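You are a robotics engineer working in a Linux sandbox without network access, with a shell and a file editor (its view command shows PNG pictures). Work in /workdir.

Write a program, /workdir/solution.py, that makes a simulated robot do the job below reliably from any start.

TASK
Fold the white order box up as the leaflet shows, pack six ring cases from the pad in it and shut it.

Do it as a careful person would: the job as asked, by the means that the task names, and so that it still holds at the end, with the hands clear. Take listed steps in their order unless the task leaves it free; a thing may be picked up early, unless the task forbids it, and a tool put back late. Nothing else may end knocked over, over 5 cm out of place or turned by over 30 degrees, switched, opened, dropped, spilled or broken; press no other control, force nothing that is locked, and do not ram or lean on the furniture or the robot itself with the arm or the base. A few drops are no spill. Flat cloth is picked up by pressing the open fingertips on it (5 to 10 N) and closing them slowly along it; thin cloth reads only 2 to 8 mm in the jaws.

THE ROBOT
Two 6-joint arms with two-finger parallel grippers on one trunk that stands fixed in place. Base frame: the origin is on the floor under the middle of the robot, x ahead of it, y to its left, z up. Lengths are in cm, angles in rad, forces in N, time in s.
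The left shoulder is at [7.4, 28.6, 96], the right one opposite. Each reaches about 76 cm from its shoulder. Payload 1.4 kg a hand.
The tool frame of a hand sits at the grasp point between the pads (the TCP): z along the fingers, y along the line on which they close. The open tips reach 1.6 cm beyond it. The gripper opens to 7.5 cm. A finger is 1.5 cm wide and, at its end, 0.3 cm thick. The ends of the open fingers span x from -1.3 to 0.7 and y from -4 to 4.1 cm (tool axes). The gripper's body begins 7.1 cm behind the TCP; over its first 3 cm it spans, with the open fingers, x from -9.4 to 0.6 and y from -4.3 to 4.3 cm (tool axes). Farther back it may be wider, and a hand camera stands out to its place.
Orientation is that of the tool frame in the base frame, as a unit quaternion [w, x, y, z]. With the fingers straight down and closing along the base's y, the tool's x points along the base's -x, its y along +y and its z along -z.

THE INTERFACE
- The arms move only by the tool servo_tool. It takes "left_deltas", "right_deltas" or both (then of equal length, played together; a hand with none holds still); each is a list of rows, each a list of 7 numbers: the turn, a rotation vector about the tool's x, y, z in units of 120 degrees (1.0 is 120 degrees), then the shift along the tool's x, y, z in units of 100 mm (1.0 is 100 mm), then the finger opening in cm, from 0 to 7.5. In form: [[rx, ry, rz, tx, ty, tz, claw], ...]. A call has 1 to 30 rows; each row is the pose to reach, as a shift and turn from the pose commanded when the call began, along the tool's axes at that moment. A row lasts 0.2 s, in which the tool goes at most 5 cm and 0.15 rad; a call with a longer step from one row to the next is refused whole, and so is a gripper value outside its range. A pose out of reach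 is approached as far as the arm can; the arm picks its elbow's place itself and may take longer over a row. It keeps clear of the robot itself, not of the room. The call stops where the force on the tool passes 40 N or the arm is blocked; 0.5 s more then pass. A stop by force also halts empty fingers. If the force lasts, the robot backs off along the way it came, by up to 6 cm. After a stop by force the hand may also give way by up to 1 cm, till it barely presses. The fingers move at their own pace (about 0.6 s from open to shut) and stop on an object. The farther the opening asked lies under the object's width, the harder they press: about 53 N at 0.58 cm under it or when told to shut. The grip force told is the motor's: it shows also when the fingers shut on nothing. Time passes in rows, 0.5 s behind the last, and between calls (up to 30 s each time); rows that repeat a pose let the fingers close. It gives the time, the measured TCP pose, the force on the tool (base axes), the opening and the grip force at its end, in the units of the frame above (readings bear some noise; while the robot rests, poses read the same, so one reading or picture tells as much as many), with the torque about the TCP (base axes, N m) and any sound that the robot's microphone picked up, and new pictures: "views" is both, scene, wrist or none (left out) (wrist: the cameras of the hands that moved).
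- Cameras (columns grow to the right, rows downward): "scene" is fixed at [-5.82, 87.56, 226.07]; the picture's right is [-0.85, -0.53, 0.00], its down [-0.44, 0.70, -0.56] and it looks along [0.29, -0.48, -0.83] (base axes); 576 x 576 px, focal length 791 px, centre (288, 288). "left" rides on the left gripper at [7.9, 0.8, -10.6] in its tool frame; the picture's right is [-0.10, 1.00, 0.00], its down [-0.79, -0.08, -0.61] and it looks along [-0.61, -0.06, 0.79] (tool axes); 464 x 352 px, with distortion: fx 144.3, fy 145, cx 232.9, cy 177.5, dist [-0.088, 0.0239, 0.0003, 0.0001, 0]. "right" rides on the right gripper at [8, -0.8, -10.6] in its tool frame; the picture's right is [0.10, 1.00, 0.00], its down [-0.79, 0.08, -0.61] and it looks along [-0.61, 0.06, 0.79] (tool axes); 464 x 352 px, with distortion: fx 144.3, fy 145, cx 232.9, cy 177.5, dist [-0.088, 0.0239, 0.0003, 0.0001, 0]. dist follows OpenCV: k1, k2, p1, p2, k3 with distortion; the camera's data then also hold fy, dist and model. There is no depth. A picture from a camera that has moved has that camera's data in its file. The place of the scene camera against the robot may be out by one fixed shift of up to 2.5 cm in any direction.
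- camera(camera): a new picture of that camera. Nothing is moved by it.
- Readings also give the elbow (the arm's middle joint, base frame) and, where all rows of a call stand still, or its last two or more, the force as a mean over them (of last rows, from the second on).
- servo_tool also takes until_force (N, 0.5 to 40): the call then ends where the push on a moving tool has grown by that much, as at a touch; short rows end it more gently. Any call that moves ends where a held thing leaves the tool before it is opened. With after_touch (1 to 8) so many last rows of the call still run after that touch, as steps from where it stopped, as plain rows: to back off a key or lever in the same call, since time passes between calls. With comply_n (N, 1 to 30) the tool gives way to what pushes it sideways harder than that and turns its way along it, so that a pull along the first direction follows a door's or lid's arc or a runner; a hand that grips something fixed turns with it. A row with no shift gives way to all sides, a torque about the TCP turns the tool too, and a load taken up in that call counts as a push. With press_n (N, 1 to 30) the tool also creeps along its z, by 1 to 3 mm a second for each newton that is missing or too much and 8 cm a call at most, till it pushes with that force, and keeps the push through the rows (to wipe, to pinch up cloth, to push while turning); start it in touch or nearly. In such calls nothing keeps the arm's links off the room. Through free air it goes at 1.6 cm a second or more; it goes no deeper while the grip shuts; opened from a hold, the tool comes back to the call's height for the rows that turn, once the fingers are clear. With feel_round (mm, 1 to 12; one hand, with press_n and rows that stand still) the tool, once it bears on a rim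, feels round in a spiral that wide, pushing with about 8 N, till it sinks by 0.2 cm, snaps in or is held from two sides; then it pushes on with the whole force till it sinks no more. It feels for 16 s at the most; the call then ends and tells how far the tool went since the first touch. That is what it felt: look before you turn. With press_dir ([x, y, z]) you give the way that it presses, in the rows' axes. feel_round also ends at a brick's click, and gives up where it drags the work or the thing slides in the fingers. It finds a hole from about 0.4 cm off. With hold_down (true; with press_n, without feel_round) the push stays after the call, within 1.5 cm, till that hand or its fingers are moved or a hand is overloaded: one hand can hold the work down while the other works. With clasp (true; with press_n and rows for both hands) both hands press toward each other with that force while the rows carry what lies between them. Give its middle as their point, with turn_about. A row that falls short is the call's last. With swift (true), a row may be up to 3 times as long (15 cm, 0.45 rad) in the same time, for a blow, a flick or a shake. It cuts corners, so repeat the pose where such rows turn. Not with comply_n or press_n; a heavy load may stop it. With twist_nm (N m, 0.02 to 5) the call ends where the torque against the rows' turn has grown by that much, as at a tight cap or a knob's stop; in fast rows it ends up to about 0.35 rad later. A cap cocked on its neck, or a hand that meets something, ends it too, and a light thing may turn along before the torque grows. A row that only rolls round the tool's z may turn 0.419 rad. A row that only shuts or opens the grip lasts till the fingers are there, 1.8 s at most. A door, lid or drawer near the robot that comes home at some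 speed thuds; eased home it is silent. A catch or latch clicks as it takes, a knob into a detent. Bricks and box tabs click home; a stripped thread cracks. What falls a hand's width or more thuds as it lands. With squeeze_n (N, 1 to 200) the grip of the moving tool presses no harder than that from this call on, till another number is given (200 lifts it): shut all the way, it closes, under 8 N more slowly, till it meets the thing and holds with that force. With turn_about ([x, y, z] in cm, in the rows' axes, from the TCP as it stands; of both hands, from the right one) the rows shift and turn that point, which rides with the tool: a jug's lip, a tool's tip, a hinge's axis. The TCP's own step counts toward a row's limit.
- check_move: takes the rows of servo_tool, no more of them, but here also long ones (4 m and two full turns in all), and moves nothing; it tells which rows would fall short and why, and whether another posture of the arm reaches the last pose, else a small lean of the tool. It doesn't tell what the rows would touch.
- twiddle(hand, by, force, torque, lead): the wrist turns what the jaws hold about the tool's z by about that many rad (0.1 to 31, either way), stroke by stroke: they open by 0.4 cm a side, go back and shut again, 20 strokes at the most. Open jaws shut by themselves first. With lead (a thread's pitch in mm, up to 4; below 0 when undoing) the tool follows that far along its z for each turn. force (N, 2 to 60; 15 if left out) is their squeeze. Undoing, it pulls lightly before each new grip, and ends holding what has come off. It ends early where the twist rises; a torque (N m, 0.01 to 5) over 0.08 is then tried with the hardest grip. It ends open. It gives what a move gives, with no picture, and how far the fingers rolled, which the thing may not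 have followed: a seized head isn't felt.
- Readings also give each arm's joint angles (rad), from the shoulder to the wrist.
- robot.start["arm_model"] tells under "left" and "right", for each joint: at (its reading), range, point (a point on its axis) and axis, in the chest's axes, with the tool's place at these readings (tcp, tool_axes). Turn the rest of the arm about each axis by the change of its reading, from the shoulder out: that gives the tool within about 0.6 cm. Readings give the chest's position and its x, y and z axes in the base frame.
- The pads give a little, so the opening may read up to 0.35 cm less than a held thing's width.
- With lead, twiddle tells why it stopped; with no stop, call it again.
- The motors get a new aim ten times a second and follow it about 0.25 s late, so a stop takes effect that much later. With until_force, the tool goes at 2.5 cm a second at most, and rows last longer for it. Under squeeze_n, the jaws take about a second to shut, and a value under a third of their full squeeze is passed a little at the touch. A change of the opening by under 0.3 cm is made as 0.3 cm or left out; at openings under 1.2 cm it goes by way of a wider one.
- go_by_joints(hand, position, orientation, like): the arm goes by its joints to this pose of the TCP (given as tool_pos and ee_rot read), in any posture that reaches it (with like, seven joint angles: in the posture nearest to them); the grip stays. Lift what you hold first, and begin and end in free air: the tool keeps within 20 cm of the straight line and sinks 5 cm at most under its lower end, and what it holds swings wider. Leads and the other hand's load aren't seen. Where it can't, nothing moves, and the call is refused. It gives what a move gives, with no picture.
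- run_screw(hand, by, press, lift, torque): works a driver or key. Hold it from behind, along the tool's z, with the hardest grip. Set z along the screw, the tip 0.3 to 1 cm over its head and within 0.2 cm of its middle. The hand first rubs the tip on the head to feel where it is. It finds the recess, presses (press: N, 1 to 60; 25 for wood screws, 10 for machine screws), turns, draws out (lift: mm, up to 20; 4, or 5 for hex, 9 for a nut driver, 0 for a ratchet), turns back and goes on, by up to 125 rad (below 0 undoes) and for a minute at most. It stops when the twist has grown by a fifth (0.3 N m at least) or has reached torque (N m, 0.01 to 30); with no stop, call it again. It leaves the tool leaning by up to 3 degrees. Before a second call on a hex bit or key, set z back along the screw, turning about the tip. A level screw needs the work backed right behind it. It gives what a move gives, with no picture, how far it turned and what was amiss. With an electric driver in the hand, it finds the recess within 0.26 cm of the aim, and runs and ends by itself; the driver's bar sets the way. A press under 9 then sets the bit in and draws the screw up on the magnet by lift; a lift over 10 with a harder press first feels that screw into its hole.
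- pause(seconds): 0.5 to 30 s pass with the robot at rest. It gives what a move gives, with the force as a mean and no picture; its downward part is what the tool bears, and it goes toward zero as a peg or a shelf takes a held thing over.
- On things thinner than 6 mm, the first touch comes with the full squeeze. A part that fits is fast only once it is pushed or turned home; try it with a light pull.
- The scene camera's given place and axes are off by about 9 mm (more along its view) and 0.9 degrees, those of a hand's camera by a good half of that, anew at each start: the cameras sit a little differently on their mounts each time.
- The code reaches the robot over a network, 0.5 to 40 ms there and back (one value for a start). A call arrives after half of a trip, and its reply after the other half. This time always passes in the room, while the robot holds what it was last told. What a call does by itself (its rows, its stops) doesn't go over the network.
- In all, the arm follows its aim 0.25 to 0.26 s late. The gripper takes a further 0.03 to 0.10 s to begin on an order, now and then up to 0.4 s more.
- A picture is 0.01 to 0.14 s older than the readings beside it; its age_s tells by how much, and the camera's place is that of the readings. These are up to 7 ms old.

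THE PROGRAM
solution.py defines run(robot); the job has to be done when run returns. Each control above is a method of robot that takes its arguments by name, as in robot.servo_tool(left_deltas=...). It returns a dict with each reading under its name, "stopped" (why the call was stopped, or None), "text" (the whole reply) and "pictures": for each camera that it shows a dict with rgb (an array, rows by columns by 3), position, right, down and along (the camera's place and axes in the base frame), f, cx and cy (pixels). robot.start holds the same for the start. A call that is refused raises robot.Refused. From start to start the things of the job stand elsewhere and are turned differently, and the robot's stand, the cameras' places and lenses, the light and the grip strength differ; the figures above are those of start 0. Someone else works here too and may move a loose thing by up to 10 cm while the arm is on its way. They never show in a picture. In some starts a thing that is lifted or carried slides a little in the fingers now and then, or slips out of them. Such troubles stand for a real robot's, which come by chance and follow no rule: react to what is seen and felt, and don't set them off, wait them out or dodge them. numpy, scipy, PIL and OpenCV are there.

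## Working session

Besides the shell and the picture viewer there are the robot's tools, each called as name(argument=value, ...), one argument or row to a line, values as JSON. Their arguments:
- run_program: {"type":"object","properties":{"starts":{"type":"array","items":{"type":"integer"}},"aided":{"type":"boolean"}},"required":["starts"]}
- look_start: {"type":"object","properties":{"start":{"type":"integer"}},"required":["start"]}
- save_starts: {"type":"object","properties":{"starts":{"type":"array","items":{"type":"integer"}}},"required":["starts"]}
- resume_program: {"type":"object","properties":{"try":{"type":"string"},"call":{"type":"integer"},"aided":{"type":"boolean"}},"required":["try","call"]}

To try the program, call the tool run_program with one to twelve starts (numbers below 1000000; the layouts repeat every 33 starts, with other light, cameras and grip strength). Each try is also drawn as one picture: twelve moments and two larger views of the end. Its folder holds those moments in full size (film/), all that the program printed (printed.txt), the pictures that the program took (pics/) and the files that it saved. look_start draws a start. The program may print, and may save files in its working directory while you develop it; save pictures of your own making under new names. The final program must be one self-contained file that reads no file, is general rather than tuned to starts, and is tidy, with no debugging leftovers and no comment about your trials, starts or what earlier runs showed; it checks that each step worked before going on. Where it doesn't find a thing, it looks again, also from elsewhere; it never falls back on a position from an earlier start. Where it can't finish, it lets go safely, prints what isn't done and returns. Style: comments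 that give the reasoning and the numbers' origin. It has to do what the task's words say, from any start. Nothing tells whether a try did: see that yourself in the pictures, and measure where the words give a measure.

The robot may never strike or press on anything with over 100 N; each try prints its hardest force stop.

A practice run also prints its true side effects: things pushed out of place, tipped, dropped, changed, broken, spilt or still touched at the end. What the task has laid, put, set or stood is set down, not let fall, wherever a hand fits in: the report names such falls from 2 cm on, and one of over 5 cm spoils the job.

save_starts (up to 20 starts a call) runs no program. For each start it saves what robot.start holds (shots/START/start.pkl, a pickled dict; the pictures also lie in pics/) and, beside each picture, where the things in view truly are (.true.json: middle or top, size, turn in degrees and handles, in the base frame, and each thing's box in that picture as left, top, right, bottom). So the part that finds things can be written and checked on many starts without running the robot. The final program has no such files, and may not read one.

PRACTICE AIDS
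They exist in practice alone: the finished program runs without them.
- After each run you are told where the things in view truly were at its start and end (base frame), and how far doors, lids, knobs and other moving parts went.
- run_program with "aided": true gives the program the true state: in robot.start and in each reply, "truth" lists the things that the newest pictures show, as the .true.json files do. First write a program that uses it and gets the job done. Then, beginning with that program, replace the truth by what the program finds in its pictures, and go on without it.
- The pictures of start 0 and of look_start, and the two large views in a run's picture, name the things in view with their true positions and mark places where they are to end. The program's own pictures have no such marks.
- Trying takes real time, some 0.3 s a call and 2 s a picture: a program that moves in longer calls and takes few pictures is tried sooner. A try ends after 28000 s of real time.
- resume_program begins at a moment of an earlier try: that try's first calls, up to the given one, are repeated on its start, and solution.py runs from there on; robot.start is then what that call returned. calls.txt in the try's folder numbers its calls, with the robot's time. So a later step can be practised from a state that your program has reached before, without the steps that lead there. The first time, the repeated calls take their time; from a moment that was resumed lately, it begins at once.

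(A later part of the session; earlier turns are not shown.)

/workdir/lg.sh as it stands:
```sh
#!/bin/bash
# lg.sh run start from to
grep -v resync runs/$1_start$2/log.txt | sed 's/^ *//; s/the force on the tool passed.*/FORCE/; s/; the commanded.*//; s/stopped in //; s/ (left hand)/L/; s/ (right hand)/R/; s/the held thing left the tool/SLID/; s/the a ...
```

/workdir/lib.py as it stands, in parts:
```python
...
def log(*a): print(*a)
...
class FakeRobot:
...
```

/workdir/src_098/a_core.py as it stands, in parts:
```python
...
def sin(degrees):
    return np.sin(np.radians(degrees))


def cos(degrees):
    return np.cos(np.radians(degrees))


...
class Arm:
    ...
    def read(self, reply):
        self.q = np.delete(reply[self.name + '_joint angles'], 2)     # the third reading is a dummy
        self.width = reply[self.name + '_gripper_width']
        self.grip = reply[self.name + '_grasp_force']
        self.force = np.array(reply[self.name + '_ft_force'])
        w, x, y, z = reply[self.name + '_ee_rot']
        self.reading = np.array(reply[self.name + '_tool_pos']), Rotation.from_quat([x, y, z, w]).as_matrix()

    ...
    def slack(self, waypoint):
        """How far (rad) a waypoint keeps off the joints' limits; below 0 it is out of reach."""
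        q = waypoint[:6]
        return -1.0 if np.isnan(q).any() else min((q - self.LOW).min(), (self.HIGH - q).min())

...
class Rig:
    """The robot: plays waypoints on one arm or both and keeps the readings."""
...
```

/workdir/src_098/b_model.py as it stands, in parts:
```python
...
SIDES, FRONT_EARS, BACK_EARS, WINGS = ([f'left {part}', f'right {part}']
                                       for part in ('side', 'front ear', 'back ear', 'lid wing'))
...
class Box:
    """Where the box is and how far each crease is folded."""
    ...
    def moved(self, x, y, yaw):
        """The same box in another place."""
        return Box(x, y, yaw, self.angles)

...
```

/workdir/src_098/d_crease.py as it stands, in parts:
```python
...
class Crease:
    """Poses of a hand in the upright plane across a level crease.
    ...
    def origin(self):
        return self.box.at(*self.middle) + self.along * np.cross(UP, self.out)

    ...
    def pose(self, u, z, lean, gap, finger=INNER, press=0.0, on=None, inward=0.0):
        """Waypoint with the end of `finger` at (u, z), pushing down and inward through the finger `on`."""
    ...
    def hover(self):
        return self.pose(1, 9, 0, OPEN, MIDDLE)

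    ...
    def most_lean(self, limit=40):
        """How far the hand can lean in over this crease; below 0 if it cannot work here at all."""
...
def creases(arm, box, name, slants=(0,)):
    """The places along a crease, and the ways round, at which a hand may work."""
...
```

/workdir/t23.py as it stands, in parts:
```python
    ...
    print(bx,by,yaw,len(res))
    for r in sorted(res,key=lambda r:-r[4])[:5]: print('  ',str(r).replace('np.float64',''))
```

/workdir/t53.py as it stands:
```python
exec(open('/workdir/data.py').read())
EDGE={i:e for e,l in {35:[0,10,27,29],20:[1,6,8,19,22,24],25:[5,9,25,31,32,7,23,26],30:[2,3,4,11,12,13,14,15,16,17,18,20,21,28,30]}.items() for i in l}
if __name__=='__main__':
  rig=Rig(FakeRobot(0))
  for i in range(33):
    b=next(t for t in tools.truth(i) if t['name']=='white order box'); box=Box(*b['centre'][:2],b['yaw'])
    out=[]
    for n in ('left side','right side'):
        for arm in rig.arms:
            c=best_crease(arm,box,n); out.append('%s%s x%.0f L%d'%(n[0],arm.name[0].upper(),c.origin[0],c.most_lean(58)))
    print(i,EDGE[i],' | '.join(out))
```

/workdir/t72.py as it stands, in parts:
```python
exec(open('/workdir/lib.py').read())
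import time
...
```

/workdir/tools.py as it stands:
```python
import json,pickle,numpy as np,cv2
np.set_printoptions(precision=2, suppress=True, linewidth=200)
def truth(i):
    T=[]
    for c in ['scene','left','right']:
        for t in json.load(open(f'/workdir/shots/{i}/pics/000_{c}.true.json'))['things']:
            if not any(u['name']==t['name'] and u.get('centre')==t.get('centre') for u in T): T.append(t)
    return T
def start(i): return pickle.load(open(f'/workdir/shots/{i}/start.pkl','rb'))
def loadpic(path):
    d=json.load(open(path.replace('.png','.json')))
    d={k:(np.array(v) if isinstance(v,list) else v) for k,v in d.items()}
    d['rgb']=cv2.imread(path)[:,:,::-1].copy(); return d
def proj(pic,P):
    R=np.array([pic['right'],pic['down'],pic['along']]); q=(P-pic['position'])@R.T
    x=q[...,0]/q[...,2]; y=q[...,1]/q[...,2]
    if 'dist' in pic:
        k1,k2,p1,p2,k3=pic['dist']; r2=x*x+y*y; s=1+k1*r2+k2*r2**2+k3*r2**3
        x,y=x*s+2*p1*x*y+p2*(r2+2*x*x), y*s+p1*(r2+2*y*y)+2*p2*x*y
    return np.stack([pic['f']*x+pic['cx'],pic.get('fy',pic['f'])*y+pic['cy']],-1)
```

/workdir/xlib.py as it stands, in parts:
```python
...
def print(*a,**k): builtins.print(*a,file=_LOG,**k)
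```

```bash
cd /workdir && cat lib.py && cat t81.py && python3 - <<'E'
import pickle,glob,numpy as np
np.set_printoptions(precision=3,suppress=True)
for f in sorted(glob.glob('runs/096_start*/states.pkl')):
    n,s=pickle.load(open(f,'rb'))
    print(f[14:16],s['arms'][0][0],s['arms'][1][0])
E
```

```text
import sys, importlib.util, glob, os, numpy as np
sys.path.insert(0,'/workdir')
import tools
src=''.join(open(f).read() for f in sorted(glob.glob('/workdir/src/[a-y]_*.py')))
exec(src)
def log(*a): print(*a)
def keep(*a): pass
class FakeRobot:
    def __init__(s,i=0): s.start=tools.start(i)
import sys, numpy as np, io, pickle
from mock import S, Robot
from math import *
def state(run, call):
    best=None
    with open('/workdir/runs/%s/states.pkl'%run,'rb') as f:
        while True:
            try: n,st=pickle.load(f)
            except EOFError: break
            if n<=call: best=st
    return best
run,call,along,slant,flip,most,name=sys.argv[1],int(sys.argv[2]),*map(float,sys.argv[3:7]),sys.argv[7]
st=state(run,call); R=Robot(int(run.split('start')[1])%33); S._LOG=io.StringIO(); rig=S.Rig(R)
for a,v in zip(rig.arms,st['arms']): a.offsets,a.shift,a.mount=v[:3]
box=S.Box(*st['box']); print(box.x,box.y,box.yaw,np.degrees(rig.left.offsets).round(1))
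c=S.Crease(rig.left,box,name,flip,along,slant); h=c.width-1.2; r=h; CARD=.3
def at(angle,force,gap): return c.pose(r*S.cos(angle),CARD/2+r*S.sin(angle),most,gap,S.OUTER,force,inward=force/10)
aj=CARD+.2+(c.width-r)*S.sin(72-most)
way=[c.pose(-h*S.sin(most),h*S.cos(most),most,0),c.pose(-h*S.sin(most),h*S.cos(most),most,0,press=most/15),at(90+most,7,0),at(90+most,9,0),at(90+most,10,aj),at(125+most/2,11,aj),at(165,13,aj)]
for w in way:
    c.arm.q=w[:6]; c.arm.width=w[6]
    print(w.round(2),'slack %.2f'%c.arm.slack(w),np.round(c.now(),1))
66 [-0.01   0.014 -0.01   0.098 -0.004 -0.047] [-0.013 -0.001  0.001  0.027 -0.022  0.052]
67 [ 0.003 -0.003  0.016  0.038  0.029  0.011] [ 0.005  0.005  0.006  0.012  0.034 -0.015]
69 [ 0.002 -0.002  0.014  0.016  0.03   0.033] [ 0.001 -0.001  0.006  0.01  -0.002 -0.034]
72 [-0.021 -0.004  0.005 -0.066 -0.04   0.062] [-0.006  0.001  0.022 -0.049  0.009 -0.033]
74 [-0.007  0.002  0.017  0.034  0.001  0.02 ] [-0.011  0.005  0.002  0.028 -0.035 -0.013]
76 [ 0.    -0.004  0.015  0.019  0.002  0.068] [-0.004 -0.003 -0.007 -0.031 -0.03   0.048]
77 [-0.009 -0.001  0.008  0.002  0.    -0.003] [-0.004  0.002  0.003  0.003  0.001  0.002]
80 [ 0.004 -0.006  0.011  0.033  0.038 -0.013] [ 0.     0.017  0.     0.052 -0.001  0.064]
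83 [-0.013  0.005  0.004  0.06  -0.017  0.019] [-0.008  0.012 -0.004  0.062 -0.006 -0.028]
87 [-0.001 -0.     0.014 -0.019  0.041 -0.052] [-0.001  0.002  0.004  0.028  0.008  0.053]
91 [ 0.001  0.     0.009  0.033  0.015 -0.035] [ 0.009 -0.     0.014 -0.005  0.078 -0.008]
95 [-0.004 -0.005  0.006  0.006 -0.03   0.003] [-0.003  0.006 -0.001  0.033  0.015 -0.003]
```

```bash
cd /workdir && cat exp44.py; cat runs/097_start67/log.txt | cut -c1-200 | tail -40; python3 - <<'E'
import pickle
s=pickle.load(open('shots/0/start.pkl','rb'))
for j in s['arm_model']['left']['joints'] if 'joints' in s['arm_model']['left'] else s['arm_model']['left']: print(j)
E
```

```text
def traced(self, arm, *way):
    if isinstance(self, Rehearsal) or sys._getframe(1).f_code.co_name not in ('overbend', 'lean_over'): return _move(self, arm, *way)
    box = DEV['job'].box
    for i in range(0, min(len(way), 18), 2 if len(way) == 8 else 3):
        ok = _move(self, arm, *way[i:i + (2 if len(way) == 8 else 3)]); T = TRUE['box']
        def uzl(q):
            tip, R = arm.tip(q); X, Y, z = box.local(tip); return '%.1f %.1f %.0f' % (X + SIDE_X, z, np.degrees(np.arctan2(-R[:, 2] @ box.axes[:, 0], -R[2, 2])))
        log('   cmd', uzl(arm.sent), '| is', uzl(arm.q), '| dq', np.degrees(arm.q - arm.sent[:6]).round(1)[1:5], 'q3 %.2f' % arm.q[3], 'F', arm.force.round(), 'w %.1f' % arm.width, 'ls %.0f' % T.angles['left side'], 'mv', box.local(T.at(0, 0))[:2].round(1), 'tilt %.0f' % TRUE.get('tilt', 0))
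        extra = [l for l in self.reply['text'].split('\n') if not any(w in l for w in ('left_', 'right_', 'chest', 't: '))]
        if extra: log('      TEXT', ' | '.join(extra)[:200])
        if not ok: return False
    return True
Rig.move = traced


def run(robot):
    job = Job(Rig(Spy(robot)))
    job.prepare()
    log('offsets', np.degrees(job.left.offsets).round(1))
    job.place_for_folding(SIDES)
    job.start_panel('left side', 15)
    job.place_for_folding(['left side'])
    job.attempt(overbend, name='left side')
    job.look()
survey [9, 8] 2 [3. 1. 2. 1. 1. 1. 7. 4. 2. 3. 2. 4. 2. 2. 1. 0. 2.] 2.39 edge 18.5
pad [[22.399999618530273, -21.899999618530273], [35.900001525878906, -28.899999618530273], [47.400001525878906, -7.099999904632568], [33.900001525878906, -0.0]]
offsets [ 0.2 -0.1  0.8  2.2  1.7  0.4]
place 43.99 18.58 -10.97 -> 41.0 22.82 0
  #111/112s see 0.74/358 at 44.2 18.4 -11 err 0.5 0.1 0.3 ls=-0 rs=2? wt=-0 iw=2
#111/112s carry
#111/112s lift right side
  #124/134s see 0.76/351 at 44.1 18.4 -11 err 0.5 0.1 0.4 ls=-1 rs=21? wt=2 iw=1
place 44.14 18.4 -10.55 -> 41.0 22.8 0
#128/138s carry
  #142/161s see 0.74/386 at 42.1 22.4 -0 err 0.3 0.3 -0.0 ls=2 rs=50? wt=2 iw=1?
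#146/164s lift left side
  #159/185s see 0.71/376 at 43.2 22.2 -0 err 0.5 0.1 0.5 ls=20 rs=63? wt=4(-0) iw=-0
#162/188s overbend left side
   cmd 0.4 3.3 7 | is 0.6 3.5 6 | dq [-0.9  0.5 -0.8  0.1] q3 0.61 F [-4. -0.  0.] w 0.3 ls 93 mv [ 0.6 -0.1] tilt 1
      TEXT left joints allow a turn about the tool's z of: [3.84, -0.349]
   cmd 1.4 2.9 21 | is 1.4 3.1 20 | dq [-1.1  0.8 -0.6 -0.2] q3 0.92 F [-2.  1.  1.] w 0.3 ls 108 mv [ 0.7 -0.1] tilt 0
      TEXT left joints allow a turn about the tool's z of: [3.84, -0.349]
   cmd 2.4 2.0 34 | is 2.1 2.8 35 | dq [-1.1  0.5  1.  -0.4] q3 1.24 F [-3.  0.  2.] w 0.3 ls 123 mv [ 0.7 -0.1] tilt 0
      TEXT left joints allow a turn about the tool's z of: [3.665, -0.349]
   cmd 3.3 0.6 47 | is 4.9 2.1 42 | dq [-3.7  0.8 -2.1 -2.1] q3 1.48 F [-12.   1.  17.] w 0.4 ls 138 mv [ 2.8 -0.3] tilt 0
      TEXT left joints allow a turn about the tool's z of: [0.175, -0.349]
   STOP stopped in row 3 (left hand): the force on the tool passed its limit at 42 N (the readings are from after the stop); the commanded pose is now the measured one
   cmd 10.4 2.7 33 | is 10.4 2.7 33 | dq [0. 0. 0. 0.] q3 1.47 F [-8. -2.  9.] w 0.3 ls 123 mv [ 8.8 -1.6] tilt 0
      TEXT left joints allow a turn about the tool's z of: [0.349, -0.524] | stops so far: 1, the hardest at 42 N | stopped in row 3 (left hand): the force on the tool passed its limit at 42 N (the re
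    pressed 50 (0, -12, 1) [-10.5   2.7  31.9] w 0.3 f 12 true 123 mv [ 8.8 -1.6]
   STOP stopped in row 4 (left hand): the force on the tool passed its limit at 40 N (the readings are from after the stop); the commanded pose is now the measured one
   cmd 12.6 1.2 30 | is 12.6 1.2 30 | dq [0. 0. 0. 0.] q3 1.46 F [-8. -0.  5.] w 1.1 ls 130 mv [11.2 -1.6] tilt 0
      TEXT left joints allow a turn about the tool's z of: [0.349, -0.524] | stops so far: 2, the hardest at 42 N | stopped in row 4 (left hand): the force on the tool passed its limit at 40 N (the re
   resync left [ 0.01  0.   -0.    0.    0.01  0.01] 207.9
  #182/217s see 0.74/442 at 43.7 22.0 0 err 0.4 0.2 0.1 ls=73 rs=51(48) wt=1 iw=2
at
range
point
axis
slides
tcp
tool_axes
```

```bash
cd /workdir && cat mock.py | head -70; ls runs/096_start66; sed -n 228,232p runs/096_start66/calls.txt | cut -c1-400
```

```text
"""kinematic mock with a crude renderer: python3 mock.py START -> catches python errors"""
import sys, os, copy, numpy as np, importlib.util
sys.path.insert(0,'/workdir')
import tools
from scipy.spatial.transform import Rotation as Rot
os.makedirs('/workdir/tmp/mock',exist_ok=True); os.chdir('/workdir/tmp/mock')
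spec=importlib.util.spec_from_file_location('sol','/workdir/solution.py'); S=importlib.util.module_from_spec(spec); spec.loader.exec_module(S)
class Refused(Exception): pass
class Robot:
    Refused=Refused
    def __init__(s,i):
        s.start=tools.start(i); s.start['truth']=tools.truth(i); s.r=dict(s.start); s.arm={h:S.Arm(h,s.start) for h in('left','right')}
        s.r['stopped']=None; s.r['text']=''; s.calls=0; s.pics=0; s.checks=0
    def set(s,h,q):
        a=s.arm[h]; a.q=q; p,R,_=a.forward(q); s.r[h+'_joint angles']=list(np.insert(q,2,0)); s.r[h+'_tool_pos']=list(p); q=Rot.from_matrix(R).as_quat(); s.r[h+'_ee_rot']=[q[3],*q[:3]]
    def servo_tool(s,**k):
        s.calls+=1; n=0
        for h in('left','right'):
            if h+'_deltas' in k:
                a=s.arm[h]; p0,R0,_=a.forward(a.q); rows=np.array(k[h+'_deltas']); assert 1<=len(rows)<=30 and np.isfinite(rows).all(); n=len(rows)
                pl,Rl=p0,R0
                for r in rows:
                    p=p0+R0@r[3:6]*10; R=R0@S.turn(r[:3]*np.radians(120))
                    assert np.linalg.norm(p-pl)<=5 and np.linalg.norm(S.turn_of(Rl.T@R))<=.15,'step'
                    pl,Rl=p,R
                s.set(h,a.inverse(p,R)); s.r[h+'_gripper_width']=r[6]
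                if 'HOOK' in dir(S): S.HOOK(s,h,rows)
        s.r['t']=round(s.r['t']+n*.2+.5,1)
        return dict(s.r)
    def camera(s,camera): s.pics+=1; return {k:s.r[k] for k in('pictures','truth','text','stopped')}
    def go_by_joints(s,hand,position,orientation,like):
        s.set(hand,np.delete(like,2)); return dict(s.r)
    def check_move(s,**k):
        import coll
        s.checks+=1
        for h in('left','right'):
            if h+'_deltas' in k:
                a=s.arm[h]; o='left' if h=='right' else 'right'; p0,R0,_=a.forward(a.q); assert len(k[h+'_deltas'])<=30
                for r in np.array(k[h+'_deltas']):
                    q=a.inverse(p0+R0@r[3:6]*10,R0@S.turn(r[:3]*np.radians(120)))
                    g,b=coll.gap(a,np.r_[q,r[6]],s.arm[o],np.r_[s.arm[o].q,s.r[o+'_gripper_width']])
                    if g<0 or b<0:
                        if 'V' in os.environ: print('short',h,round(g,1),round(b,1))
                        return {**s.r,'text':'would fall short'}
        return dict(s.r)
    def pause(s,seconds): return dict(s.r)
if __name__=='__main__':
  for i in map(int,sys.argv[1:]):
    R=Robot(i); S.run(R); print(i,'calls',R.calls,'t',R.r['t'])
calls.txt
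film
film.png
kept.pkl
log.txt
pics
printed.txt
solution.py
states.pkl
228 253.4 s go_by_joints
229 254.1 s servo_tool
230 254.8 s go_by_joints
231 255.1 s check_move
232 255.1 s check_move
```

```bash
cd /workdir && export OMP_NUM_THREADS=1 OPENBLAS_NUM_THREADS=1 && cat > t82.py <<'E'
exec(open('/workdir/lib.py').read())
import re,pickle
rig=Rig(FakeRobot(0))
for f in sorted(glob.glob('runs/096_start*/log.txt')):
    L=[l.strip() for l in open(f) if 'resync' not in l]
    n,st=pickle.load(open(f.replace('log.txt','states.pkl'),'rb'))
    a=rig.left; a.offsets,a.shift=st['arms'][0][:2]
    for i,l in enumerate(L):
        m=re.search(r'overbend (left side|left lid wing)',l)
        if not m: continue
        prev=[x for x in L[:i] if ' see ' in x][-1]
        box=Box(*map(float,re.search(r'at (\S+ \S+ \S+)',prev)[1].split()))
        pr=[x for x in L[i:i+9] if x.startswith('pressed')]
        if not pr: continue
        v=list(map(float,re.findall(r'-?\d+\.?\d*',pr[0].replace('np.float64','').replace('np.int64',''))))
        most,along,slant,flip,u,z,lean,w,F=v[:9]
        c=Crease(a,box,m[1],flip,along,slant)
        q=c.pose(u,z+3,lean,w); q0=c.pose(-3.4*sin(most),3.4*cos(most),most,0)
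        print(f[14:16],m[1][5:9],'most',most,'sl',slant,'F',F,'mv',v[-2],'true',v[-3],'| q3 true at end %.2f'%(q[3]+a.offsets[3]),' wanted true %.2f q4 %.2f q5 %.2f'%(q0[3]+a.offsets[3],q0[4],q0[5]))
E
python3 t82.py
```

```text
66 side most 46.0 sl 0.0 F 28.0 mv 5.9 true 125.0 | q3 true at end 1.58  wanted true 1.68 q4 1.68 q5 -1.62
66 side most 44.0 sl 0.0 F 25.0 mv 5.9 true 121.0 | q3 true at end 1.58  wanted true 1.66 q4 1.60 q5 -1.55
66 side most 54.0 sl 22.0 F 3.0 mv 9.6 true 127.0 | q3 true at end 1.66  wanted true 1.62 q4 0.80 q5 -1.11
66 side most 54.0 sl 22.0 F 3.0 mv 8.4 true 130.0 | q3 true at end 1.72  wanted true 1.66 q4 0.89 q5 -1.24
66 side most 50.0 sl -22.0 F 21.0 mv 4.9 true 130.0 | q3 true at end 1.59  wanted true 1.64 q4 1.04 q5 1.77
66 lid  most 46.0 sl -12.0 F 25.0 mv 3.9 true 126.0 | q3 true at end 1.57  wanted true 1.67 q4 1.86 q5 -1.60
66 lid  most 52.0 sl -22.0 F 28.0 mv 4.0 true 130.0 | q3 true at end 1.58  wanted true 1.68 q4 1.95 q5 -1.52
66 lid  most 50.0 sl -22.0 F 28.0 mv 4.3 true 127.0 | q3 true at end 1.57  wanted true 1.68 q4 1.92 q5 -1.49
66 lid  most 44.0 sl 0.0 F 26.0 mv 5.5 true 122.0 | q3 true at end 1.56  wanted true 1.67 q4 1.61 q5 -1.56
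66 lid  most 46.0 sl 0.0 F 26.0 mv 4.7 true 124.0 | q3 true at end 1.57  wanted true 1.67 q4 1.64 q5 -1.59
67 side most 54.0 sl -22.0 F 3.0 mv 8.0 true 135.0 | q3 true at end 1.61  wanted true 1.62 q4 1.15 q5 1.57
67 side most 52.0 sl -22.0 F 21.0 mv 7.8 true 146.0 | q3 true at end 1.58  wanted true 1.60 q4 1.14 q5 1.57
67 lid  most 52.0 sl -22.0 F 32.0 mv 4.8 true 134.0 | q3 true at end 1.59  wanted true 1.62 q4 1.88 q5 -1.54
67 lid  most 46.0 sl 0.0 F 5.0 mv 6.3 true 154.0 | q3 true at end 1.58  wanted true 1.61 q4 1.61 q5 -1.65
69 side most 48.0 sl -12.0 F 2.0 mv 5.3 true 133.0 | q3 true at end 1.59  wanted true 1.60 q4 1.27 q5 1.59
69 side most 50.0 sl -22.0 F 23.0 mv 6.5 true 144.0 | q3 true at end 1.58  wanted true 1.59 q4 1.14 q5 1.56
69 lid  most 50.0 sl -22.0 F 22.0 mv 2.5 true 147.0 | q3 true at end 1.58  wanted true 1.60 q4 1.88 q5 -1.56
72 side most 48.0 sl -12.0 F 15.0 mv 0.7 true 142.0 | q3 true at end 1.62  wanted true 1.51 q4 1.37 q5 1.54
72 lid  most 50.0 sl -22.0 F 9.0 mv 2.8 true 143.0 | q3 true at end 1.55  wanted true 1.50 q4 2.02 q5 -1.66
74 side most 52.0 sl -12.0 F 2.0 mv 11.3 true 134.0 | q3 true at end 1.57  wanted true 1.61 q4 1.27 q5 1.63
74 side most 54.0 sl -22.0 F 22.0 mv 7.8 true 145.0 | q3 true at end 1.59  wanted true 1.61 q4 1.14 q5 1.59
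74 lid  most 46.0 sl 0.0 F 8.0 mv 4.3 true 159.0 | q3 true at end 1.56  wanted true 1.59 q4 1.53 q5 -1.55
76 side most 50.0 sl 22.0 F 21.0 mv 3.2 true 144.0 | q3 true at end 1.61  wanted true 1.55 q4 0.88 q5 -1.29
76 side most 54.0 sl 22.0 F 24.0 mv 4.0 true 146.0 | q3 true at end 1.64  wanted true 1.57 q4 0.81 q5 -1.23
76 lid  most 50.0 sl -22.0 F 8.0 mv 1.0 true 139.0 | q3 true at end 1.57  wanted true 1.56 q4 2.01 q5 -1.69
76 lid  most 48.0 sl -22.0 F 14.0 mv 2.6 true 155.0 | q3 true at end 1.58  wanted true 1.58 q4 1.98 q5 -1.67
80 side most 52.0 sl 0.0 F 8.0 mv 2.9 true 134.0 | q3 true at end 1.61  wanted true 1.61 q4 1.50 q5 1.61
80 side most 54.0 sl -12.0 F 5.0 mv 3.6 true 135.0 | q3 true at end 1.61  wanted true 1.62 q4 1.35 q5 1.57
80 side most 54.0 sl -22.0 F 17.0 mv 1.9 true 145.0 | q3 true at end 1.57  wanted true 1.56 q4 1.12 q5 1.61
80 lid  most 50.0 sl -12.0 F 3.0 mv 4.6 true 146.0 | q3 true at end 1.57  wanted true 1.60 q4 1.82 q5 -1.63
83 side most 54.0 sl 0.0 F 2.0 mv 0.4 true 129.0 | q3 true at end -0.91  wanted true -0.91 q4 1.29 q5 -1.81
83 side most 54.0 sl 0.0 F 2.0 mv 0.9 true 129.0 | q3 true at end -0.88  wanted true -0.89 q4 1.30 q5 -1.81
83 side most 54.0 sl 0.0 F 3.0 mv 0.4 true 130.0 | q3 true at end -0.88  wanted true -0.87 q4 1.34 q5 -1.77
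83 side most 54.0 sl -12.0 F 3.0 mv 0.5 true 130.0 | q3 true at end -0.91  wanted true -0.89 q4 1.66 q5 -1.69
83 side most 54.0 sl 0.0 F 15.0 mv -0.1 true 147.0 | q3 true at end 0.85  wanted true 0.79 q4 0.65 q5 -0.12
83 lid  most 48.0 sl 0.0 F 6.0 mv 8.6 true 152.0 | q3 true at end 1.58  wanted true 1.63 q4 1.62 q5 -1.62
87 side most 50.0 sl -22.0 F 14.0 mv 0.5 true 144.0 | q3 true at end 1.60  wanted true 1.55 q4 1.07 q5 1.70
87 lid  most 44.0 sl 0.0 F 14.0 mv 0.1 true 158.0 | q3 true at end 1.61  wanted true 1.55 q4 1.60 q5 -1.59
91 side most 54.0 sl -12.0 F 20.0 mv 2.6 true 144.0 | q3 true at end 1.58  wanted true 1.57 q4 1.28 q5 1.66
91 side most 54.0 sl -12.0 F 2.0 mv 1.7 true 137.0 | q3 true at end 1.57  wanted true 1.55 q4 1.28 q5 1.65
91 lid  most 52.0 sl -22.0 F 32.0 mv 4.6 true 134.0 | q3 true at end 1.60  wanted true 1.61 q4 1.90 q5 -1.50
91 lid  most 46.0 sl 0.0 F 8.0 mv 6.1 true 138.0 | q3 true at end 1.59  wanted true 1.61 q4 1.60 q5 -1.58
95 side most 52.0 sl -22.0 F 15.0 mv 1.4 true 144.0 | q3 true at end 1.59  wanted true 1.55 q4 1.07 q5 1.70
95 side most 52.0 sl -22.0 F 19.0 mv 0.8 true 146.0 | q3 true at end 1.58  wanted true 1.58 q4 1.15 q5 1.63
95 lid  most 50.0 sl -22.0 F 11.0 mv 1.4 true 136.0 | q3 true at end 1.59  wanted true 1.57 q4 2.08 q5 -1.66
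95 lid  most 48.0 sl -22.0 F 12.0 mv 0.8 true 149.0 | q3 true at end 1.56  wanted true 1.54 q4 2.08 q5 -1.67
```

```bash
cd /workdir && for s in 72 69; do echo == $s; n=$(./lg.sh 096 $s 1 999 | grep -n shut_lid | head -1 | cut -d: -f1); ./lg.sh 096 $s $((n-3)) $((n+32)) 110; done
```

```text
== 72
#779/1150s see 0.46/578 at 41.5 11.8 -7 err 0.6 -0.4 -0.4 bw=36? l=0 lf=67(71)
count [[0.4, 2.7], [-5.4, 3.3], [6.1, 3.3], [6.4, -2.5], [0.4, -1.8], [-5.6, -1.9]]
DONE packing
#788/1162s shut_lid
r [-2.  -8.3  4.7] w 0.0 g 38 f 17 lf=71 mv [-0.6  0.4] 0
l [ 0.1 21.7 11.6] w 0.0 g 40 f 2 l=0 lf=71 mv [-0.6  0.4] 0
l [ 0.1 18.1 14.7] w 0.0 g 40 f 3 l=2 lf=71 mv [-0.6  0.4] 0
l [-0.  13.7 16.8] w 0.0 g 41 f 2 l=4 lf=71 mv [-0.6  0.4] 0
l [ 0.1  6.8 12.9] w 0.0 g 40 f 3 l=14 lf=71 mv [-0.6  0.4] 0
l [ 0.1  2.1 10.8] w 0.0 g 41 f 4 l=50 lf=71 mv [-0.6  0.4] 0
l [-0.   0.6  9. ] w 0.0 g 40 f 2 l=66 lf=71 mv [-0.6  0.4] 0
r [-2.2 -8.7  5.2] w 0.0 g 38 f 1 l=66 lf=71 mv [-0.6  0.4] 0
r [-1.7 -9.7  9.9] w 0.0 g 38 f 2 bw=91 l=66 lf=71 mv [-0.6  0.3] 0
r [-2.2 -7.9  8. ] w 0.0 g 38 f 2 bw=91 l=66 lf=80 mv [-0.6  0.3] 0
r [-2.  -6.1  8.3] w 0.0 g 38 f 4 bw=90 l=67 lf=110 mv [-0.6  0.3] 0
l [0.1 0.4 8.5] w 0.0 g 41 f 5 bw=89 l=72 lf=110 mv [-0.6  0.4] 0
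r [-1.9 -5.9  7.5] w 0.0 g 38 f 2 bw=86 l=76 lf=104 mv [-0.5  0.6] 0
l [-0.   0.3  7.7] w 0.0 g 41 f 3 bw=86 l=81 lf=92 mv [-0.5  0.9] 0
r [-1.8 -6.   7.1] w 0.0 g 39 f 3 l=81 lf=92 mv [-0.5  1.1] 0
l [-0.3 -0.2  6.3] w 0.0 g 41 f 1 l=87 lf=92 mv [-0.5  1.1] -1
r [ -1.9 -12.9   9.8] w 0.0 g 38 f 1 bw=88 l=87 lf=92 mv [-0.5  1.1] -1
l [-0.4 -0.3  5.5] w 0.0 g 41 f 2 bw=89 l=91 lf=89 mv [-0.5  1.1] -1
l [-0.4 -0.3  5.1] w 0.0 g 41 f 12 bw=89 l=93 lf=87 mv [-0.5  1.1] -1
#832/1223s see 0.47/425 at 40.7 13.2 -9 err 0.5 -0.1 -0.7 bw=85(89) l=92 lf=88
DONE shutting
== 69
#682/969s see 0.48/626 at 41.2 3.7 0 err 0.1 0.0 0.2 bw=41? l=-1(3) lf=73
count [[5.8, 3.4], [5.7, -2.5], [0.2, 3.3], [0.1, -2.8], [-5.3, 3.3], [-5.2, -2.5]]
DONE packing
#692/981s shut_lid
r [-2.2 -8.3  4.4] w 0.0 g 41 f 14 l=3 lf=72 mv [-0.1 -0. ] 0
l [-0.  20.9 12.5] w 0.0 g 43 f 2 l=3 lf=72 llw=84 mv [-0.1 -0. ] 0
l [-0.1 17.4 15.3] w 0.0 g 44 f 3 l=4 lf=72 llw=84 mv [-0.1 -0. ] 0
l [-0.  13.8 16.8] w 0.0 g 44 f 3 l=6 lf=72 llw=84 mv [-0.1 -0. ] 0
l [-0.2  6.8 13. ] w 0.0 g 44 f 2 l=8 lf=72 llw=84 mv [-0.1 -2.1] 2
l [ 0.4  2.7 11.2] w 0.0 g 44 f 5 bw=91 l=23 llw=84 mv [ 1.3 -3.1] -8
l [0.3 2.  8.4] w 0.0 g 44 f 4 bw=91 l=51 mv [ 1.4 -3.1] -9
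r [ -3.  -10.6   3.6] w 0.0 g 42 f 2 bw=91 l=68 lf=72 mv [ 1.9 -3.1] -4
r [-2.3 -9.6  9.2] w 0.0 g 42 f 1 bw=88 l=56 lf=72 mv [ 1.7 -3.5] -3
r [-2.1 -8.   8. ] w 0.0 g 42 f 2 bw=88 l=56 lf=98 mv [ 1.7 -3.5] -3
r [-2.  -6.5  7.6] w 0.0 g 42 f 3 bw=88 l=54 lf=120 mv [ 1.7 -3.5] -3
l [-0.1  0.8  8.6] w 0.0 g 44 f 8 bw=91 l=52 lf=123 mv [ 1.7 -3.5] -3
r [-2.  -6.2  7.4] w 0.0 g 42 f 2 bw=91 l=52 lf=126 mv [ 1.7 -3.5] -3
l [-0.1  0.6  8.5] w 0.0 g 44 f 10 bw=91 l=54 lf=129 mv [ 1.8 -3.7] -3
r [-2.  -6.6  6.5] w 0.0 g 42 f 2 bw=91 l=57 lf=130 mv [ 1.8 -3.7] -3
l [0.  0.  7.9] w 0.0 g 44 f 11 bw=91 l=60 lf=133 mv [ 1.9 -3.9] -3
r [ -2.3 -13.3   9. ] w 0.0 g 42 f 1 bw=91 l=66 lf=49 mv [ 1.9 -3.9] -3
l [ 0.  -0.2  7.3] w 0.0 g 44 f 13 bw=91 l=68 lf=39 mv [ 1.9 -3.9] -3
#735/1039s see 0.48/598 at 42.4 -1.0 2 err 0.1 0.1 -0.4 bw=49 l=44 lf=43(40)
#743/1048s BAD 0.38/545 at 42.6 -1.1 1 err 0.3 0.0 -0.8 bw=47? l=44 lf=40
#743/1048s see 0.45/541 at 42.6 -1.1 1 err 0.3 0.0 -0.8 bw=47? l=44 lf=40
#743/1048s BAD 0.34/1157 at 42.5 -1.1 1 err 0.2 0.0 -0.7 bw=48? l=45 lf=42
#743/1048s BAD 0.34/1161 at 42.5 -1.1 1 err 0.2 0.0 -0.7 bw=48? l=45 lf=42
#745/1077s shut_lid
r [-2.1 -8.4  4.5] w 0.0 g 44 f 15  mv [-0.2 -0. ] 1
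l [-0.3 10.9 16.8] w 0.0 g 44 f 2 l=43 lf=40 llw=84 mv [-0.2 -0. ] 1
l [-0.3  9.6 17. ] w 0.0 g 44 f 1 l=45 lf=40 llw=84 mv [-0.2 -0. ] 1
l [-0.2  8.3 17.1] w 0.0 g 44 f 1 l=47 lf=40 llw=84 mv [-0.2 -0. ] 0
l [ 0.   4.1 13.6] w 0.0 g 44 f 12 l=59 lf=40 llw=84 mv [-0.2 -0. ] 0
l [ 1.2  2.2 13.4] w 0.0 g 44 f 24 l=58 lf=40 llw=85 mv [ 0.7 -0.9] -6
l [ 1.2  1.8 13.3] w 0.0 g 43 f 25 l=58 lf=40 llw=85 mv [ 0.8 -0.9] -6
r [-1.8 -9.5  5.3] w 0.0 g 44 f 1 l=56 lf=40 mv [ 1.9 -2.5] -10
```

```bash
cd /workdir && for s in 95 80; do echo == $s; n=$(./lg.sh 096 $s 1 999 | grep -n "WINGS DONE" | head -1 | cut -d: -f1); ./lg.sh 096 $s $((n)) $((n+62)) 100; cat runs/096_start$s/printed.txt; done
```

```text
== 95
WINGS DONE
place 42.98 15.74 -14.35 -> 40.0 13.94 0
#695/996s carry
#709/1019s see 0.59/681 at 40.2 13.8 0 err 0.1 0.1 0.1 lbe=94 rbe=94 llw=88? rlw=93? lf=70?
#717/1025s start_lid
#738/1059s see 0.49/699 at 40.3 13.9 0 err 0.3 0.2 -0.8 lbe=94 rbe=94 bw=14 l=0 lf=70
#738/1059s raise_back
#757/1089s see 0.45/578 at 40.4 14.2 0 err 0.4 0.5 -0.8 lbe=96? rbe=95? bw=39? l=2 lf=70
DONE folding the lid
#764/1100s case [45.1 -7.8] [-30, -30, 40, 40] err [0.4 0. ] -2
#764/1100s pick_case
#770/1111s see 0.43/144 at 40.4 14.5 1 err 0.4 0.8 -0.2 
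#770/1111s set_case
#780/1122s case [ 52.6 -11.5] [-20, -20, 30, 30] err [ 0.1 -0.2] 0
#780/1122s pick_case
#786/1132s see 0.56/150 at 40.7 14.3 1 err 0.3 0.6 -0.2 
#786/1132s set_case
#795/1143s case [48.4 -0.4] [-22, -22, 20, 20] err [0.3 0.1] 0
#795/1143s pick_case
#801/1153s BAD 0.29/193 at 40.6 14.5 0 err 0.2 0.8 -0.6 
#801/1153s BAD 0.36/192 at 40.6 14.5 0 err 0.2 0.8 -0.6 
#801/1153s set_case
#812/1167s case [56.1 -4. ] [-24, -24, 30, 30] err [0.3 0.1] 0
#812/1167s pick_case
#818/1176s BAD 0.34/217 at 40.9 13.9 0 err 0.5 0.2 -0.7 
#818/1176s BAD 0.36/217 at 40.9 13.9 0 err 0.5 0.2 -0.7 
#818/1176s set_case
#827/1188s case [ 60.4 -15.2] [-22, -22, 25, 25] err [ 0.2 -0.3] 0
#827/1188s pick_case
#833/1198s BAD 0.32/128 at 36.4 21.9 -4 err 0.4 1.4 0.3  !lf=70(83)
#833/1198s BAD 0.26/131 at 36.4 21.9 -4 err 0.4 1.4 0.3  !lf=70(83)
#836/1201s BAD 0.37/148 at 36.1 21.0 -2 err 0.2 0.5 1.6  !lf=70(83)
#836/1201s BAD 0.39/147 at 36.2 21.1 -3 err 0.3 0.6 1.4  !lf=70(83)
#839/1204s BAD 0.24/138 at 36.4 21.7 -4 err 0.5 1.2 -0.2  !lf=70(82)
#839/1204s BAD 0.37/146 at 36.1 20.8 -3 err 0.2 0.3 1.2  !lf=70(82)
#839/1204s set_case
#848/1216s case [30.7 24.7] [-4, 86, 30, 30] err [0.3 1. ] -1
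#848/1216s pick_case
#854/1223s BAD 0.28/145 at 36.5 21.8 -5 err 0.5 1.3 -1.0  !lf=70(80)
#854/1223s BAD 0.25/147 at 36.5 21.8 -5 err 0.5 1.3 -1.0  !lf=70(80)
#857/1226s BAD 0.09/165 at 50.3 3.2 13 err 14.3 -17.3 16.9  !lf=70(80)
#857/1226s BAD 0.28/156 at 36.6 21.1 -3 err 0.6 0.6 1.0  !lf=70(80)
#860/1228s BAD 0.09/172 at 50.3 3.7 1 err 14.3 -16.8 5.4  !lf=70(80)
#860/1228s BAD 0.33/157 at 36.3 20.9 -4 err 0.3 0.4 -0.2  !lf=70(80)
#860/1228s set_case
#871/1240s BAD 0.31/563 at 37.0 20.9 -4 err 0.5 -0.1 -0.7 bw=35? l=9(3) lf=83
#871/1240s see 0.48/555 at 37.0 20.9 -4 err 0.5 -0.1 -0.7 bw=35? l=9(3) lf=83
#879/1254s see 0.43/554 at 37.0 20.8 -4 err 0.5 -0.1 -0.6 bw=30? l=17(3) lf=77(83)
#879/1254s see 0.44/1108 at 37.0 21.0 -4 err 0.5 0.1 -0.6 bw=38? l=5 lf=83
count [[6.1, 2.4], [0.2, 3.4], [5.9, -2.2]]
Not done: packing, shutting, because the inside of the box is out of reach.
== 80
WINGS DONE
place 40.99 15.9 -5.29 -> 38.0 16.5 0
#651/870s carry
#664/891s see 0.62/684 at 38.2 16.4 0 err 0.0 -0.0 0.1 lbe=94? rbe=93 llw=84? rlw=90? lf=71?
#672/895s start_lid
#692/930s see 0.55/679 at 38.3 16.6 1 err 0.2 0.1 0.9 lbe=93 rbe=93 bw=15 l=-1 lf=72
#692/930s raise_back
#711/960s see 0.54/559 at 38.5 16.8 0 err 0.4 0.3 0.1 lbe=95? rbe=94? bw=41? l=-3(0) lf=68(72)
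DONE folding the lid
Not done: packing, shutting, because the inside of the box is out of reach.
```

```bash
cd /workdir && export OMP_NUM_THREADS=1 OPENBLAS_NUM_THREADS=1 && cat > t83.py <<'E'
exec(open('/workdir/lib.py').read())
import re,pickle
def state(run, call):
    best=None
    with open('/workdir/runs/%s/states.pkl'%run,'rb') as f:
        while True:
            try: n,st=pickle.load(f)
            except EOFError: break
            if n<=call: best=st
    return best
rig=Rig(FakeRobot(0)); st=state('096_start77',138)
for a,v in zip(rig.arms,st['arms']): a.offsets,a.shift,a.mount=v[:3]
box=Box(*st['box']); print(box.x,box.y,box.yaw)
for n in SIDES:
  for c in creases(rig.left,box,n): print(n,c.along,c.flip,c.origin.round(1),c.most_lean(50),round(c.arm.slack(c.hover()),2),c.hover().round(2), c.pose(0,.6,0,0)[5].round(2), Crease(c.arm,box.moved(41,14,8),n,c.flip,c.along).pose(0,8.6,0,0).round(2)[3:6])
E
python3 t83.py; sed -n 136,146p runs/096_start77/calls.txt; cat mock2.py
```

```text
47.12560527753788 11.357242722368131 11.574954090782924
left side 0 1 [37.2  9.3 75. ] -1 -0.24 [0.53 0.35 1.92 0.86 1.57 2.3  7.5 ] 2.28 [0.79 1.57 2.22]
left side 0 -1 [37.2  9.3 75. ] 30 0.57 [ 0.69  0.55  1.62  0.96  1.57 -0.69  7.5 ] -0.71 [ 0.84  1.57 -0.72]
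left side -5 1 [36.2 14.2 75. ] -1 -0.12 [0.41 0.24 2.07 0.83 1.57 2.18 7.5 ] 2.16 [0.77 1.57 2.05]
left side 5 -1 [38.2  4.4 75. ] 24 0.48 [ 0.76  0.7   1.37  1.06  1.57 -0.61  7.5 ] -0.63 [ 0.9   1.57 -0.63]
left side 5 1 [38.2  4.4 75. ] -1 -0.34 [0.63 0.47 1.75 0.92 1.57 2.4  7.5 ] 2.38 [0.81 1.57 2.35]
left side -5 -1 [36.2 14.2 75. ] 36 0.64 [ 0.6   0.42  1.82  0.89  1.57 -0.78  7.5 ] -0.79 [ 0.8   1.57 -0.84]
right side 0 1 [57.1 13.4 75. ] -1 -1.0 [nan nan nan nan nan nan 7.5] nan [ 1.25  1.57 -1.04]
right side 0 -1 [57.1 13.4 75. ] -1 -1.0 [nan nan nan nan nan nan 7.5] 2.02 [1.11 1.57 1.95]
right side -5 1 [58.1  8.5 75. ] -1 -1.0 [nan nan nan nan nan nan 7.5] nan [ 1.47  1.57 -0.96]
right side 5 -1 [56.1 18.3 75. ] 50 0.14 [0.16 1.07 0.7  1.36 1.57 1.92 7.5 ] 1.93 [1.06 1.57 1.84]
right side 5 1 [56.1 18.3 75. ] -1 -1.0 [nan nan nan nan nan nan 7.5] -1.07 [ 1.15  1.57 -1.13]
right side -5 -1 [58.1  8.5 75. ] -1 -1.0 [nan nan nan nan nan nan 7.5] nan [1.18 1.57 2.04]
136 144.1 s check_move
137 144.6 s check_move
138 144.7 s check_move
139 144.8 s check_move
140 148.6 s servo_tool
141 148.7 s check_move
142 148.8 s check_move
143 148.8 s check_move
144 148.8 s check_move
145 149.6 s servo_tool
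146 150.4 s servo_tool
"""logic test: python3 mock2.py STARTS ; ideal mechanics, no vision"""
import sys, time, numpy as np
from mock import S, Robot, tools
from t53 import EDGE
import io
def patch(i,R):
    T=tools.truth(i); b=next(t for t in T if t['name']=='white order box')
    cases=[(np.array(t['centre']),t['yaw']) for t in T if t['name']=='ring case']; inside=[]
    (cx,cy),(w,h),a=S.cv2.minAreaRect(np.array([c[0][:2] for c in cases],np.float32))
    pad=S.cv2.boxPoints(((cx,cy),(25,15.6) if w>h else (15.6,25),a))
    def survey(rig): rig.edge=EDGE[i]-1.5; return S.Box(*b['centre'][:2],(b['yaw']+90)%360-90)
    S.TRUE['box']=S.Box(0,0,0); S.survey=survey; S.find_pad=lambda *a: pad; S.keep=lambda *a: None; S.report=lambda *a: None; S.save_state=lambda: None
    S.Job.fit=lambda self,*a: (self.box,0.6); S.Rig.view=lambda *a: None
    S.Job.cases_in=lambda self,view: (inside,list(cases))
    S.holds_case=lambda arm: True
    def after(name,f):
        orig=ORIG.setdefault(name,getattr(S,name))
        def g(rig,*a,**k):
            r=orig(rig,*a,**k)
            if not isinstance(rig,S.Rehearsal): f(rig,*a,**k)
            return r
        g.__name__=name; setattr(S,name,g)
    after('lift',lambda rig,box,name: box.angles.update({name:max(box.angles[name],0.6*(S.best_crease(rig,box,name,22).most_lean(50)-10))}))
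    after('roll_onto',lambda rig,box,name: box.angles.update({name:22}))
    after('fold_ear',lambda rig,box,name: box.angles.update({S.PANELS[name][0]:62} if box.angles['front wall']<75 else {}))
    def lock(rig,box): box.angles.update(S.LOCKED)
    after('lock_front',lock)
    after('pick_case',lambda rig,c,*a: cases.remove(next(k for k in cases if k[0] is c)) if False else cases.pop([k[0] is c for k in cases].index(True)))
    after('set_case',lambda rig,c,*a: inside.append((c,0)))
    def shut(rig,box): box.angles.update({'back wall':90,'lid':90})
    after('shut_lid',shut)
ORIG={}
for i in map(int,sys.argv[1:]):
    R=Robot(i); patch(i,R); S._LOG=io.StringIO(); t=time.time(); S.run(R)
    text=S._LOG.getvalue(); open('/workdir/tmp/mock/%d.txt'%i,'w').write(text)
    places=[l.split('->')[1].strip() for l in text.split('\n') if l.startswith('place')]
    print(i,'e',EDGE[i],'cpu %.0f t %.0f checks %d'%(time.time()-t,R.r['t'],R.checks),'cannot',text.count('cannot'),'|'.join(' '.join('%.0f'%float(v) for v in p.split()) for p in places),flush=True)
```

```bash
cd /workdir && export OMP_NUM_THREADS=1 OPENBLAS_NUM_THREADS=1 && cat > t84.py <<'E'
import pickle,glob,numpy as np,sys
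sys.path.insert(0,'/workdir'); import tools
for f in sorted(glob.glob('runs/%s_start*/kept.pkl'%sys.argv[1])):
    known=[]; ev=[]
    with open(f,'rb') as fh:
        while True:
            try: tag,views,box,T,seen,cases,st=pickle.load(fh)
            except EOFError: break
            if tag in('over','count'): break
            for c in cases:
                p=c[0][:2]
                if not any(np.linalg.norm(p-k)<1 for k in known):
                    known.append(p)
                    if len(known)>6: ev.append((st,p.round(1).tolist()))
    print(f[14:16],len(known),ev[:4])
E
python3 t84.py 096
```

```text
66 6 []
67 6 []
69 8 [('#178/219s', [56.6, -11.1]), ('#178/219s', [60.4, -18.1])]
72 12 [('#501/748s', [52.1, -12.6]), ('#501/748s', [53.4, -4.7]), ('#546/820s', [35.3, -9.9]), ('#546/820s', [36.6, -2.0])]
74 6 []
76 6 []
77 6 []
80 6 []
83 6 []
87 6 []
91 6 []
95 6 []
```

```bash
cd /workdir && for s in 91 87; do echo == $s; n=$(./lg.sh 096 $s 1 999 | grep -n shut_lid | head -1 | cut -d: -f1); ./lg.sh 096 $s $((n)) $((n+14)) 110; done; python3 - <<'E'
import tools
for t in tools.truth(3):
    if 'white order box ' not in t['name']: print({k:v for k,v in t.items() if k not in('box',)})
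E
```

```text
== 91
#784/1126s shut_lid
r [-2.  -8.3  4.9] w 0.0 g 45 f 14 l=4 lf=71 mv [-0.5  0. ] 1
l [ 0.1 21.3 12.3] w 0.0 g 45 f 0 l=4 lf=71 llw=82 mv [-0.5  0. ] 1
l [ 0.1 17.6 15.2] w 0.0 g 45 f 1 l=5 lf=71 llw=82 mv [-0.5  0. ] 1
l [ 0.1 13.7 16.9] w 0.0 g 45 f 2 l=7 lf=71 llw=82 mv [-0.5  0. ] 1
l [-0.2  6.9 12.8] w 0.0 g 45 f 2 l=12 lf=71 llw=82 mv [-0.5  0. ] 1
l [-0.2  3.  11.3] w 0.0 g 46 f 9 bw=91 l=41 lf=71 llw=79 mv [-0.4  0. ] 1
l [ 0.   2.6 11.1] w 0.0 g 45 f 26 bw=91 l=41 lf=71 llw=78 mv [-0.2 -0.2] 0
r [-1.7 -9.5  5.3] w 0.0 g 45 f 3 bw=91 l=41 lf=71 llw=77 mv [ 1.  -1.9] -6
r [-2.3 -9.8  9.3] w 0.0 g 45 f 1 bw=91 l=41 lf=71 llw=77 mv [ 1.1 -3.3] -7
r [-2.2 -7.6  8.1] w 0.0 g 45 f 1 bw=91 l=41 lf=71 llw=77 mv [ 1.1 -3.3] -7
r [-2.3 -6.5  7.5] w 0.0 g 46 f 4 bw=91 l=41 lf=85 llw=77 mv [ 1.1 -3.4] -7
l [ 1.6 -0.  11. ] w 0.0 g 45 f 15 bw=91 l=41 lf=85 llw=77 mv [ 1.1 -3.4] -7
r [-2.1 -6.4  7.1] w 0.0 g 46 f 2 bw=91 l=41 lf=88 llw=77 mv [ 1.1 -3.4] -6
l [ 1.8 -0.5 10.9] w 0.0 g 45 f 18 l=41 lf=86 llw=76 mv [ 1.4 -3.9] -5
== 87
#635/901s shut_lid
r [ -4.  -10.8   0.5] w 0.0 g 44 f 1 l=4 lf=70 mv [-0.4  0.4] 0
l [ 0.1 21.3 11.9] w 0.0 g 44 f 2 l=4 lf=70 mv [-0.4  0.4] 0
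l [ 0.1 17.5 15.1] w 0.0 g 45 f 2 l=5 lf=70 mv [-0.4  0.4] 0
l [ 0.1 13.8 16.8] w 0.0 g 44 f 2 l=7 lf=70 mv [-0.4  0.4] 0
l [-0.   6.7 13. ] w 0.0 g 45 f 1 l=9 lf=70 mv [-0.5 -2.3] 1
l [ 0.   2.5 11. ] w 0.0 g 44 f 4 bw=91 l=22 mv [-0. -3.] -2
l [0.1 1.5 8.5] w 0.0 g 44 f 4 bw=91 l=48 mv [-0.  -3.3] -3
r [ -2.6 -10.    4.3] w 0.0 g 45 f 2 bw=91 l=59 lf=70 mv [ 0.5 -1.7] -1
r [-2.2 -9.9  9.4] w 0.0 g 44 f 2 bw=91 l=58 lf=70 mv [ 0.4 -2.2] -1
r [-2.2 -8.   7.9] w 0.0 g 44 f 3 bw=91 l=58 lf=103 mv [ 0.4 -2.2] -1
r [-2.2 -6.3  7.8] w 0.0 g 44 f 4 bw=91 l=57 lf=127 mv [ 0.4 -2.2] -1
l [-0.1  0.8  8.6] w 0.0 g 44 f 7 bw=91 l=58 lf=128 mv [ 0.4 -2.4] -1
r [-2.2 -6.2  7.4] w 0.0 g 44 f 2 bw=91 l=59 lf=132 mv [ 0.4 -2.4] -1
l [0.1 0.2 8.4] w 0.0 g 45 f 7 bw=91 l=60 lf=138 mv [ 0.5 -2.8] -1
{'name': 'white order box', 'centre': [53.7, 19.2, 75.1], 'size': [20.3, 16.3, 0.3], 'yaw': 19.0, 'tilt': 0, 'foot_top_z': [75.0, 75.3]}
{'name': 'ring case', 'centre': [55.8, -10.2, 76.9], 'size': [4.0, 4.0, 2.6], 'yaw': 117.0, 'tilt': 0, 'foot_top_z': [75.6, 78.2]}
{'name': 'ring case', 'centre': [48.5, -14.6, 76.9], 'size': [4.0, 4.0, 2.6], 'yaw': 122.0, 'tilt': 0, 'foot_top_z': [75.6, 78.2]}
{'name': 'ring case', 'centre': [45.4, -25.8, 76.9], 'size': [4.0, 4.0, 2.6], 'yaw': 118.0, 'tilt': 0, 'foot_top_z': [75.6, 78.2]}
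{'name': 'ring case', 'centre': [59.9, -17.0, 76.9], 'size': [4.0, 4.0, 2.6], 'yaw': 124.0, 'tilt': 0, 'foot_top_z': [75.6, 78.2]}
{'name': 'ring case', 'centre': [41.2, -19.0, 76.9], 'size': [4.0, 4.0, 2.6], 'yaw': 125.0, 'tilt': 0, 'foot_top_z': [75.6, 78.2]}
{'name': 'ring case', 'centre': [52.6, -21.4, 76.9], 'size': [4.0, 4.0, 2.6], 'yaw': 126.0, 'tilt': 0, 'foot_top_z': [75.6, 78.2]}
{'name': 'pink mould half', 'centre': [42.5, -40.0, 75.8], 'size': [4.8, 7.3, 1.6], 'yaw': -84.0, 'tilt': 0, 'foot_top_z': [75.0, 76.6]}
{'name': 'mould clamp', 'centre': [50.5, -55.0, 78.8], 'size': [14.0, 11.0, 7.6], 'yaw': -90.0, 'tilt': 0, 'foot_top_z': [75.0, 82.6]}
{'name': 'spacer', 'centre': [42.2, -69.5, 76.7], 'size': [2.0, 2.0, 1.0], 'yaw': -90.0, 'tilt': 0, 'foot_top_z': [76.2, 77.2]}
{'name': 'thumb nut', 'centre': [46.7, -69.5, 77.0], 'size': [3.0, 3.0, 1.6], 'yaw': -90.0, 'tilt': 0, 'foot_top_z': [76.2, 77.8]}
{'name': 'fittings board', 'centre': [42.5, -72.5, 75.6], 'size': [12.0, 13.0, 1.2], 'yaw': -90.0, 'tilt': 0, 'foot_top_z': [75.0, 76.2]}
```

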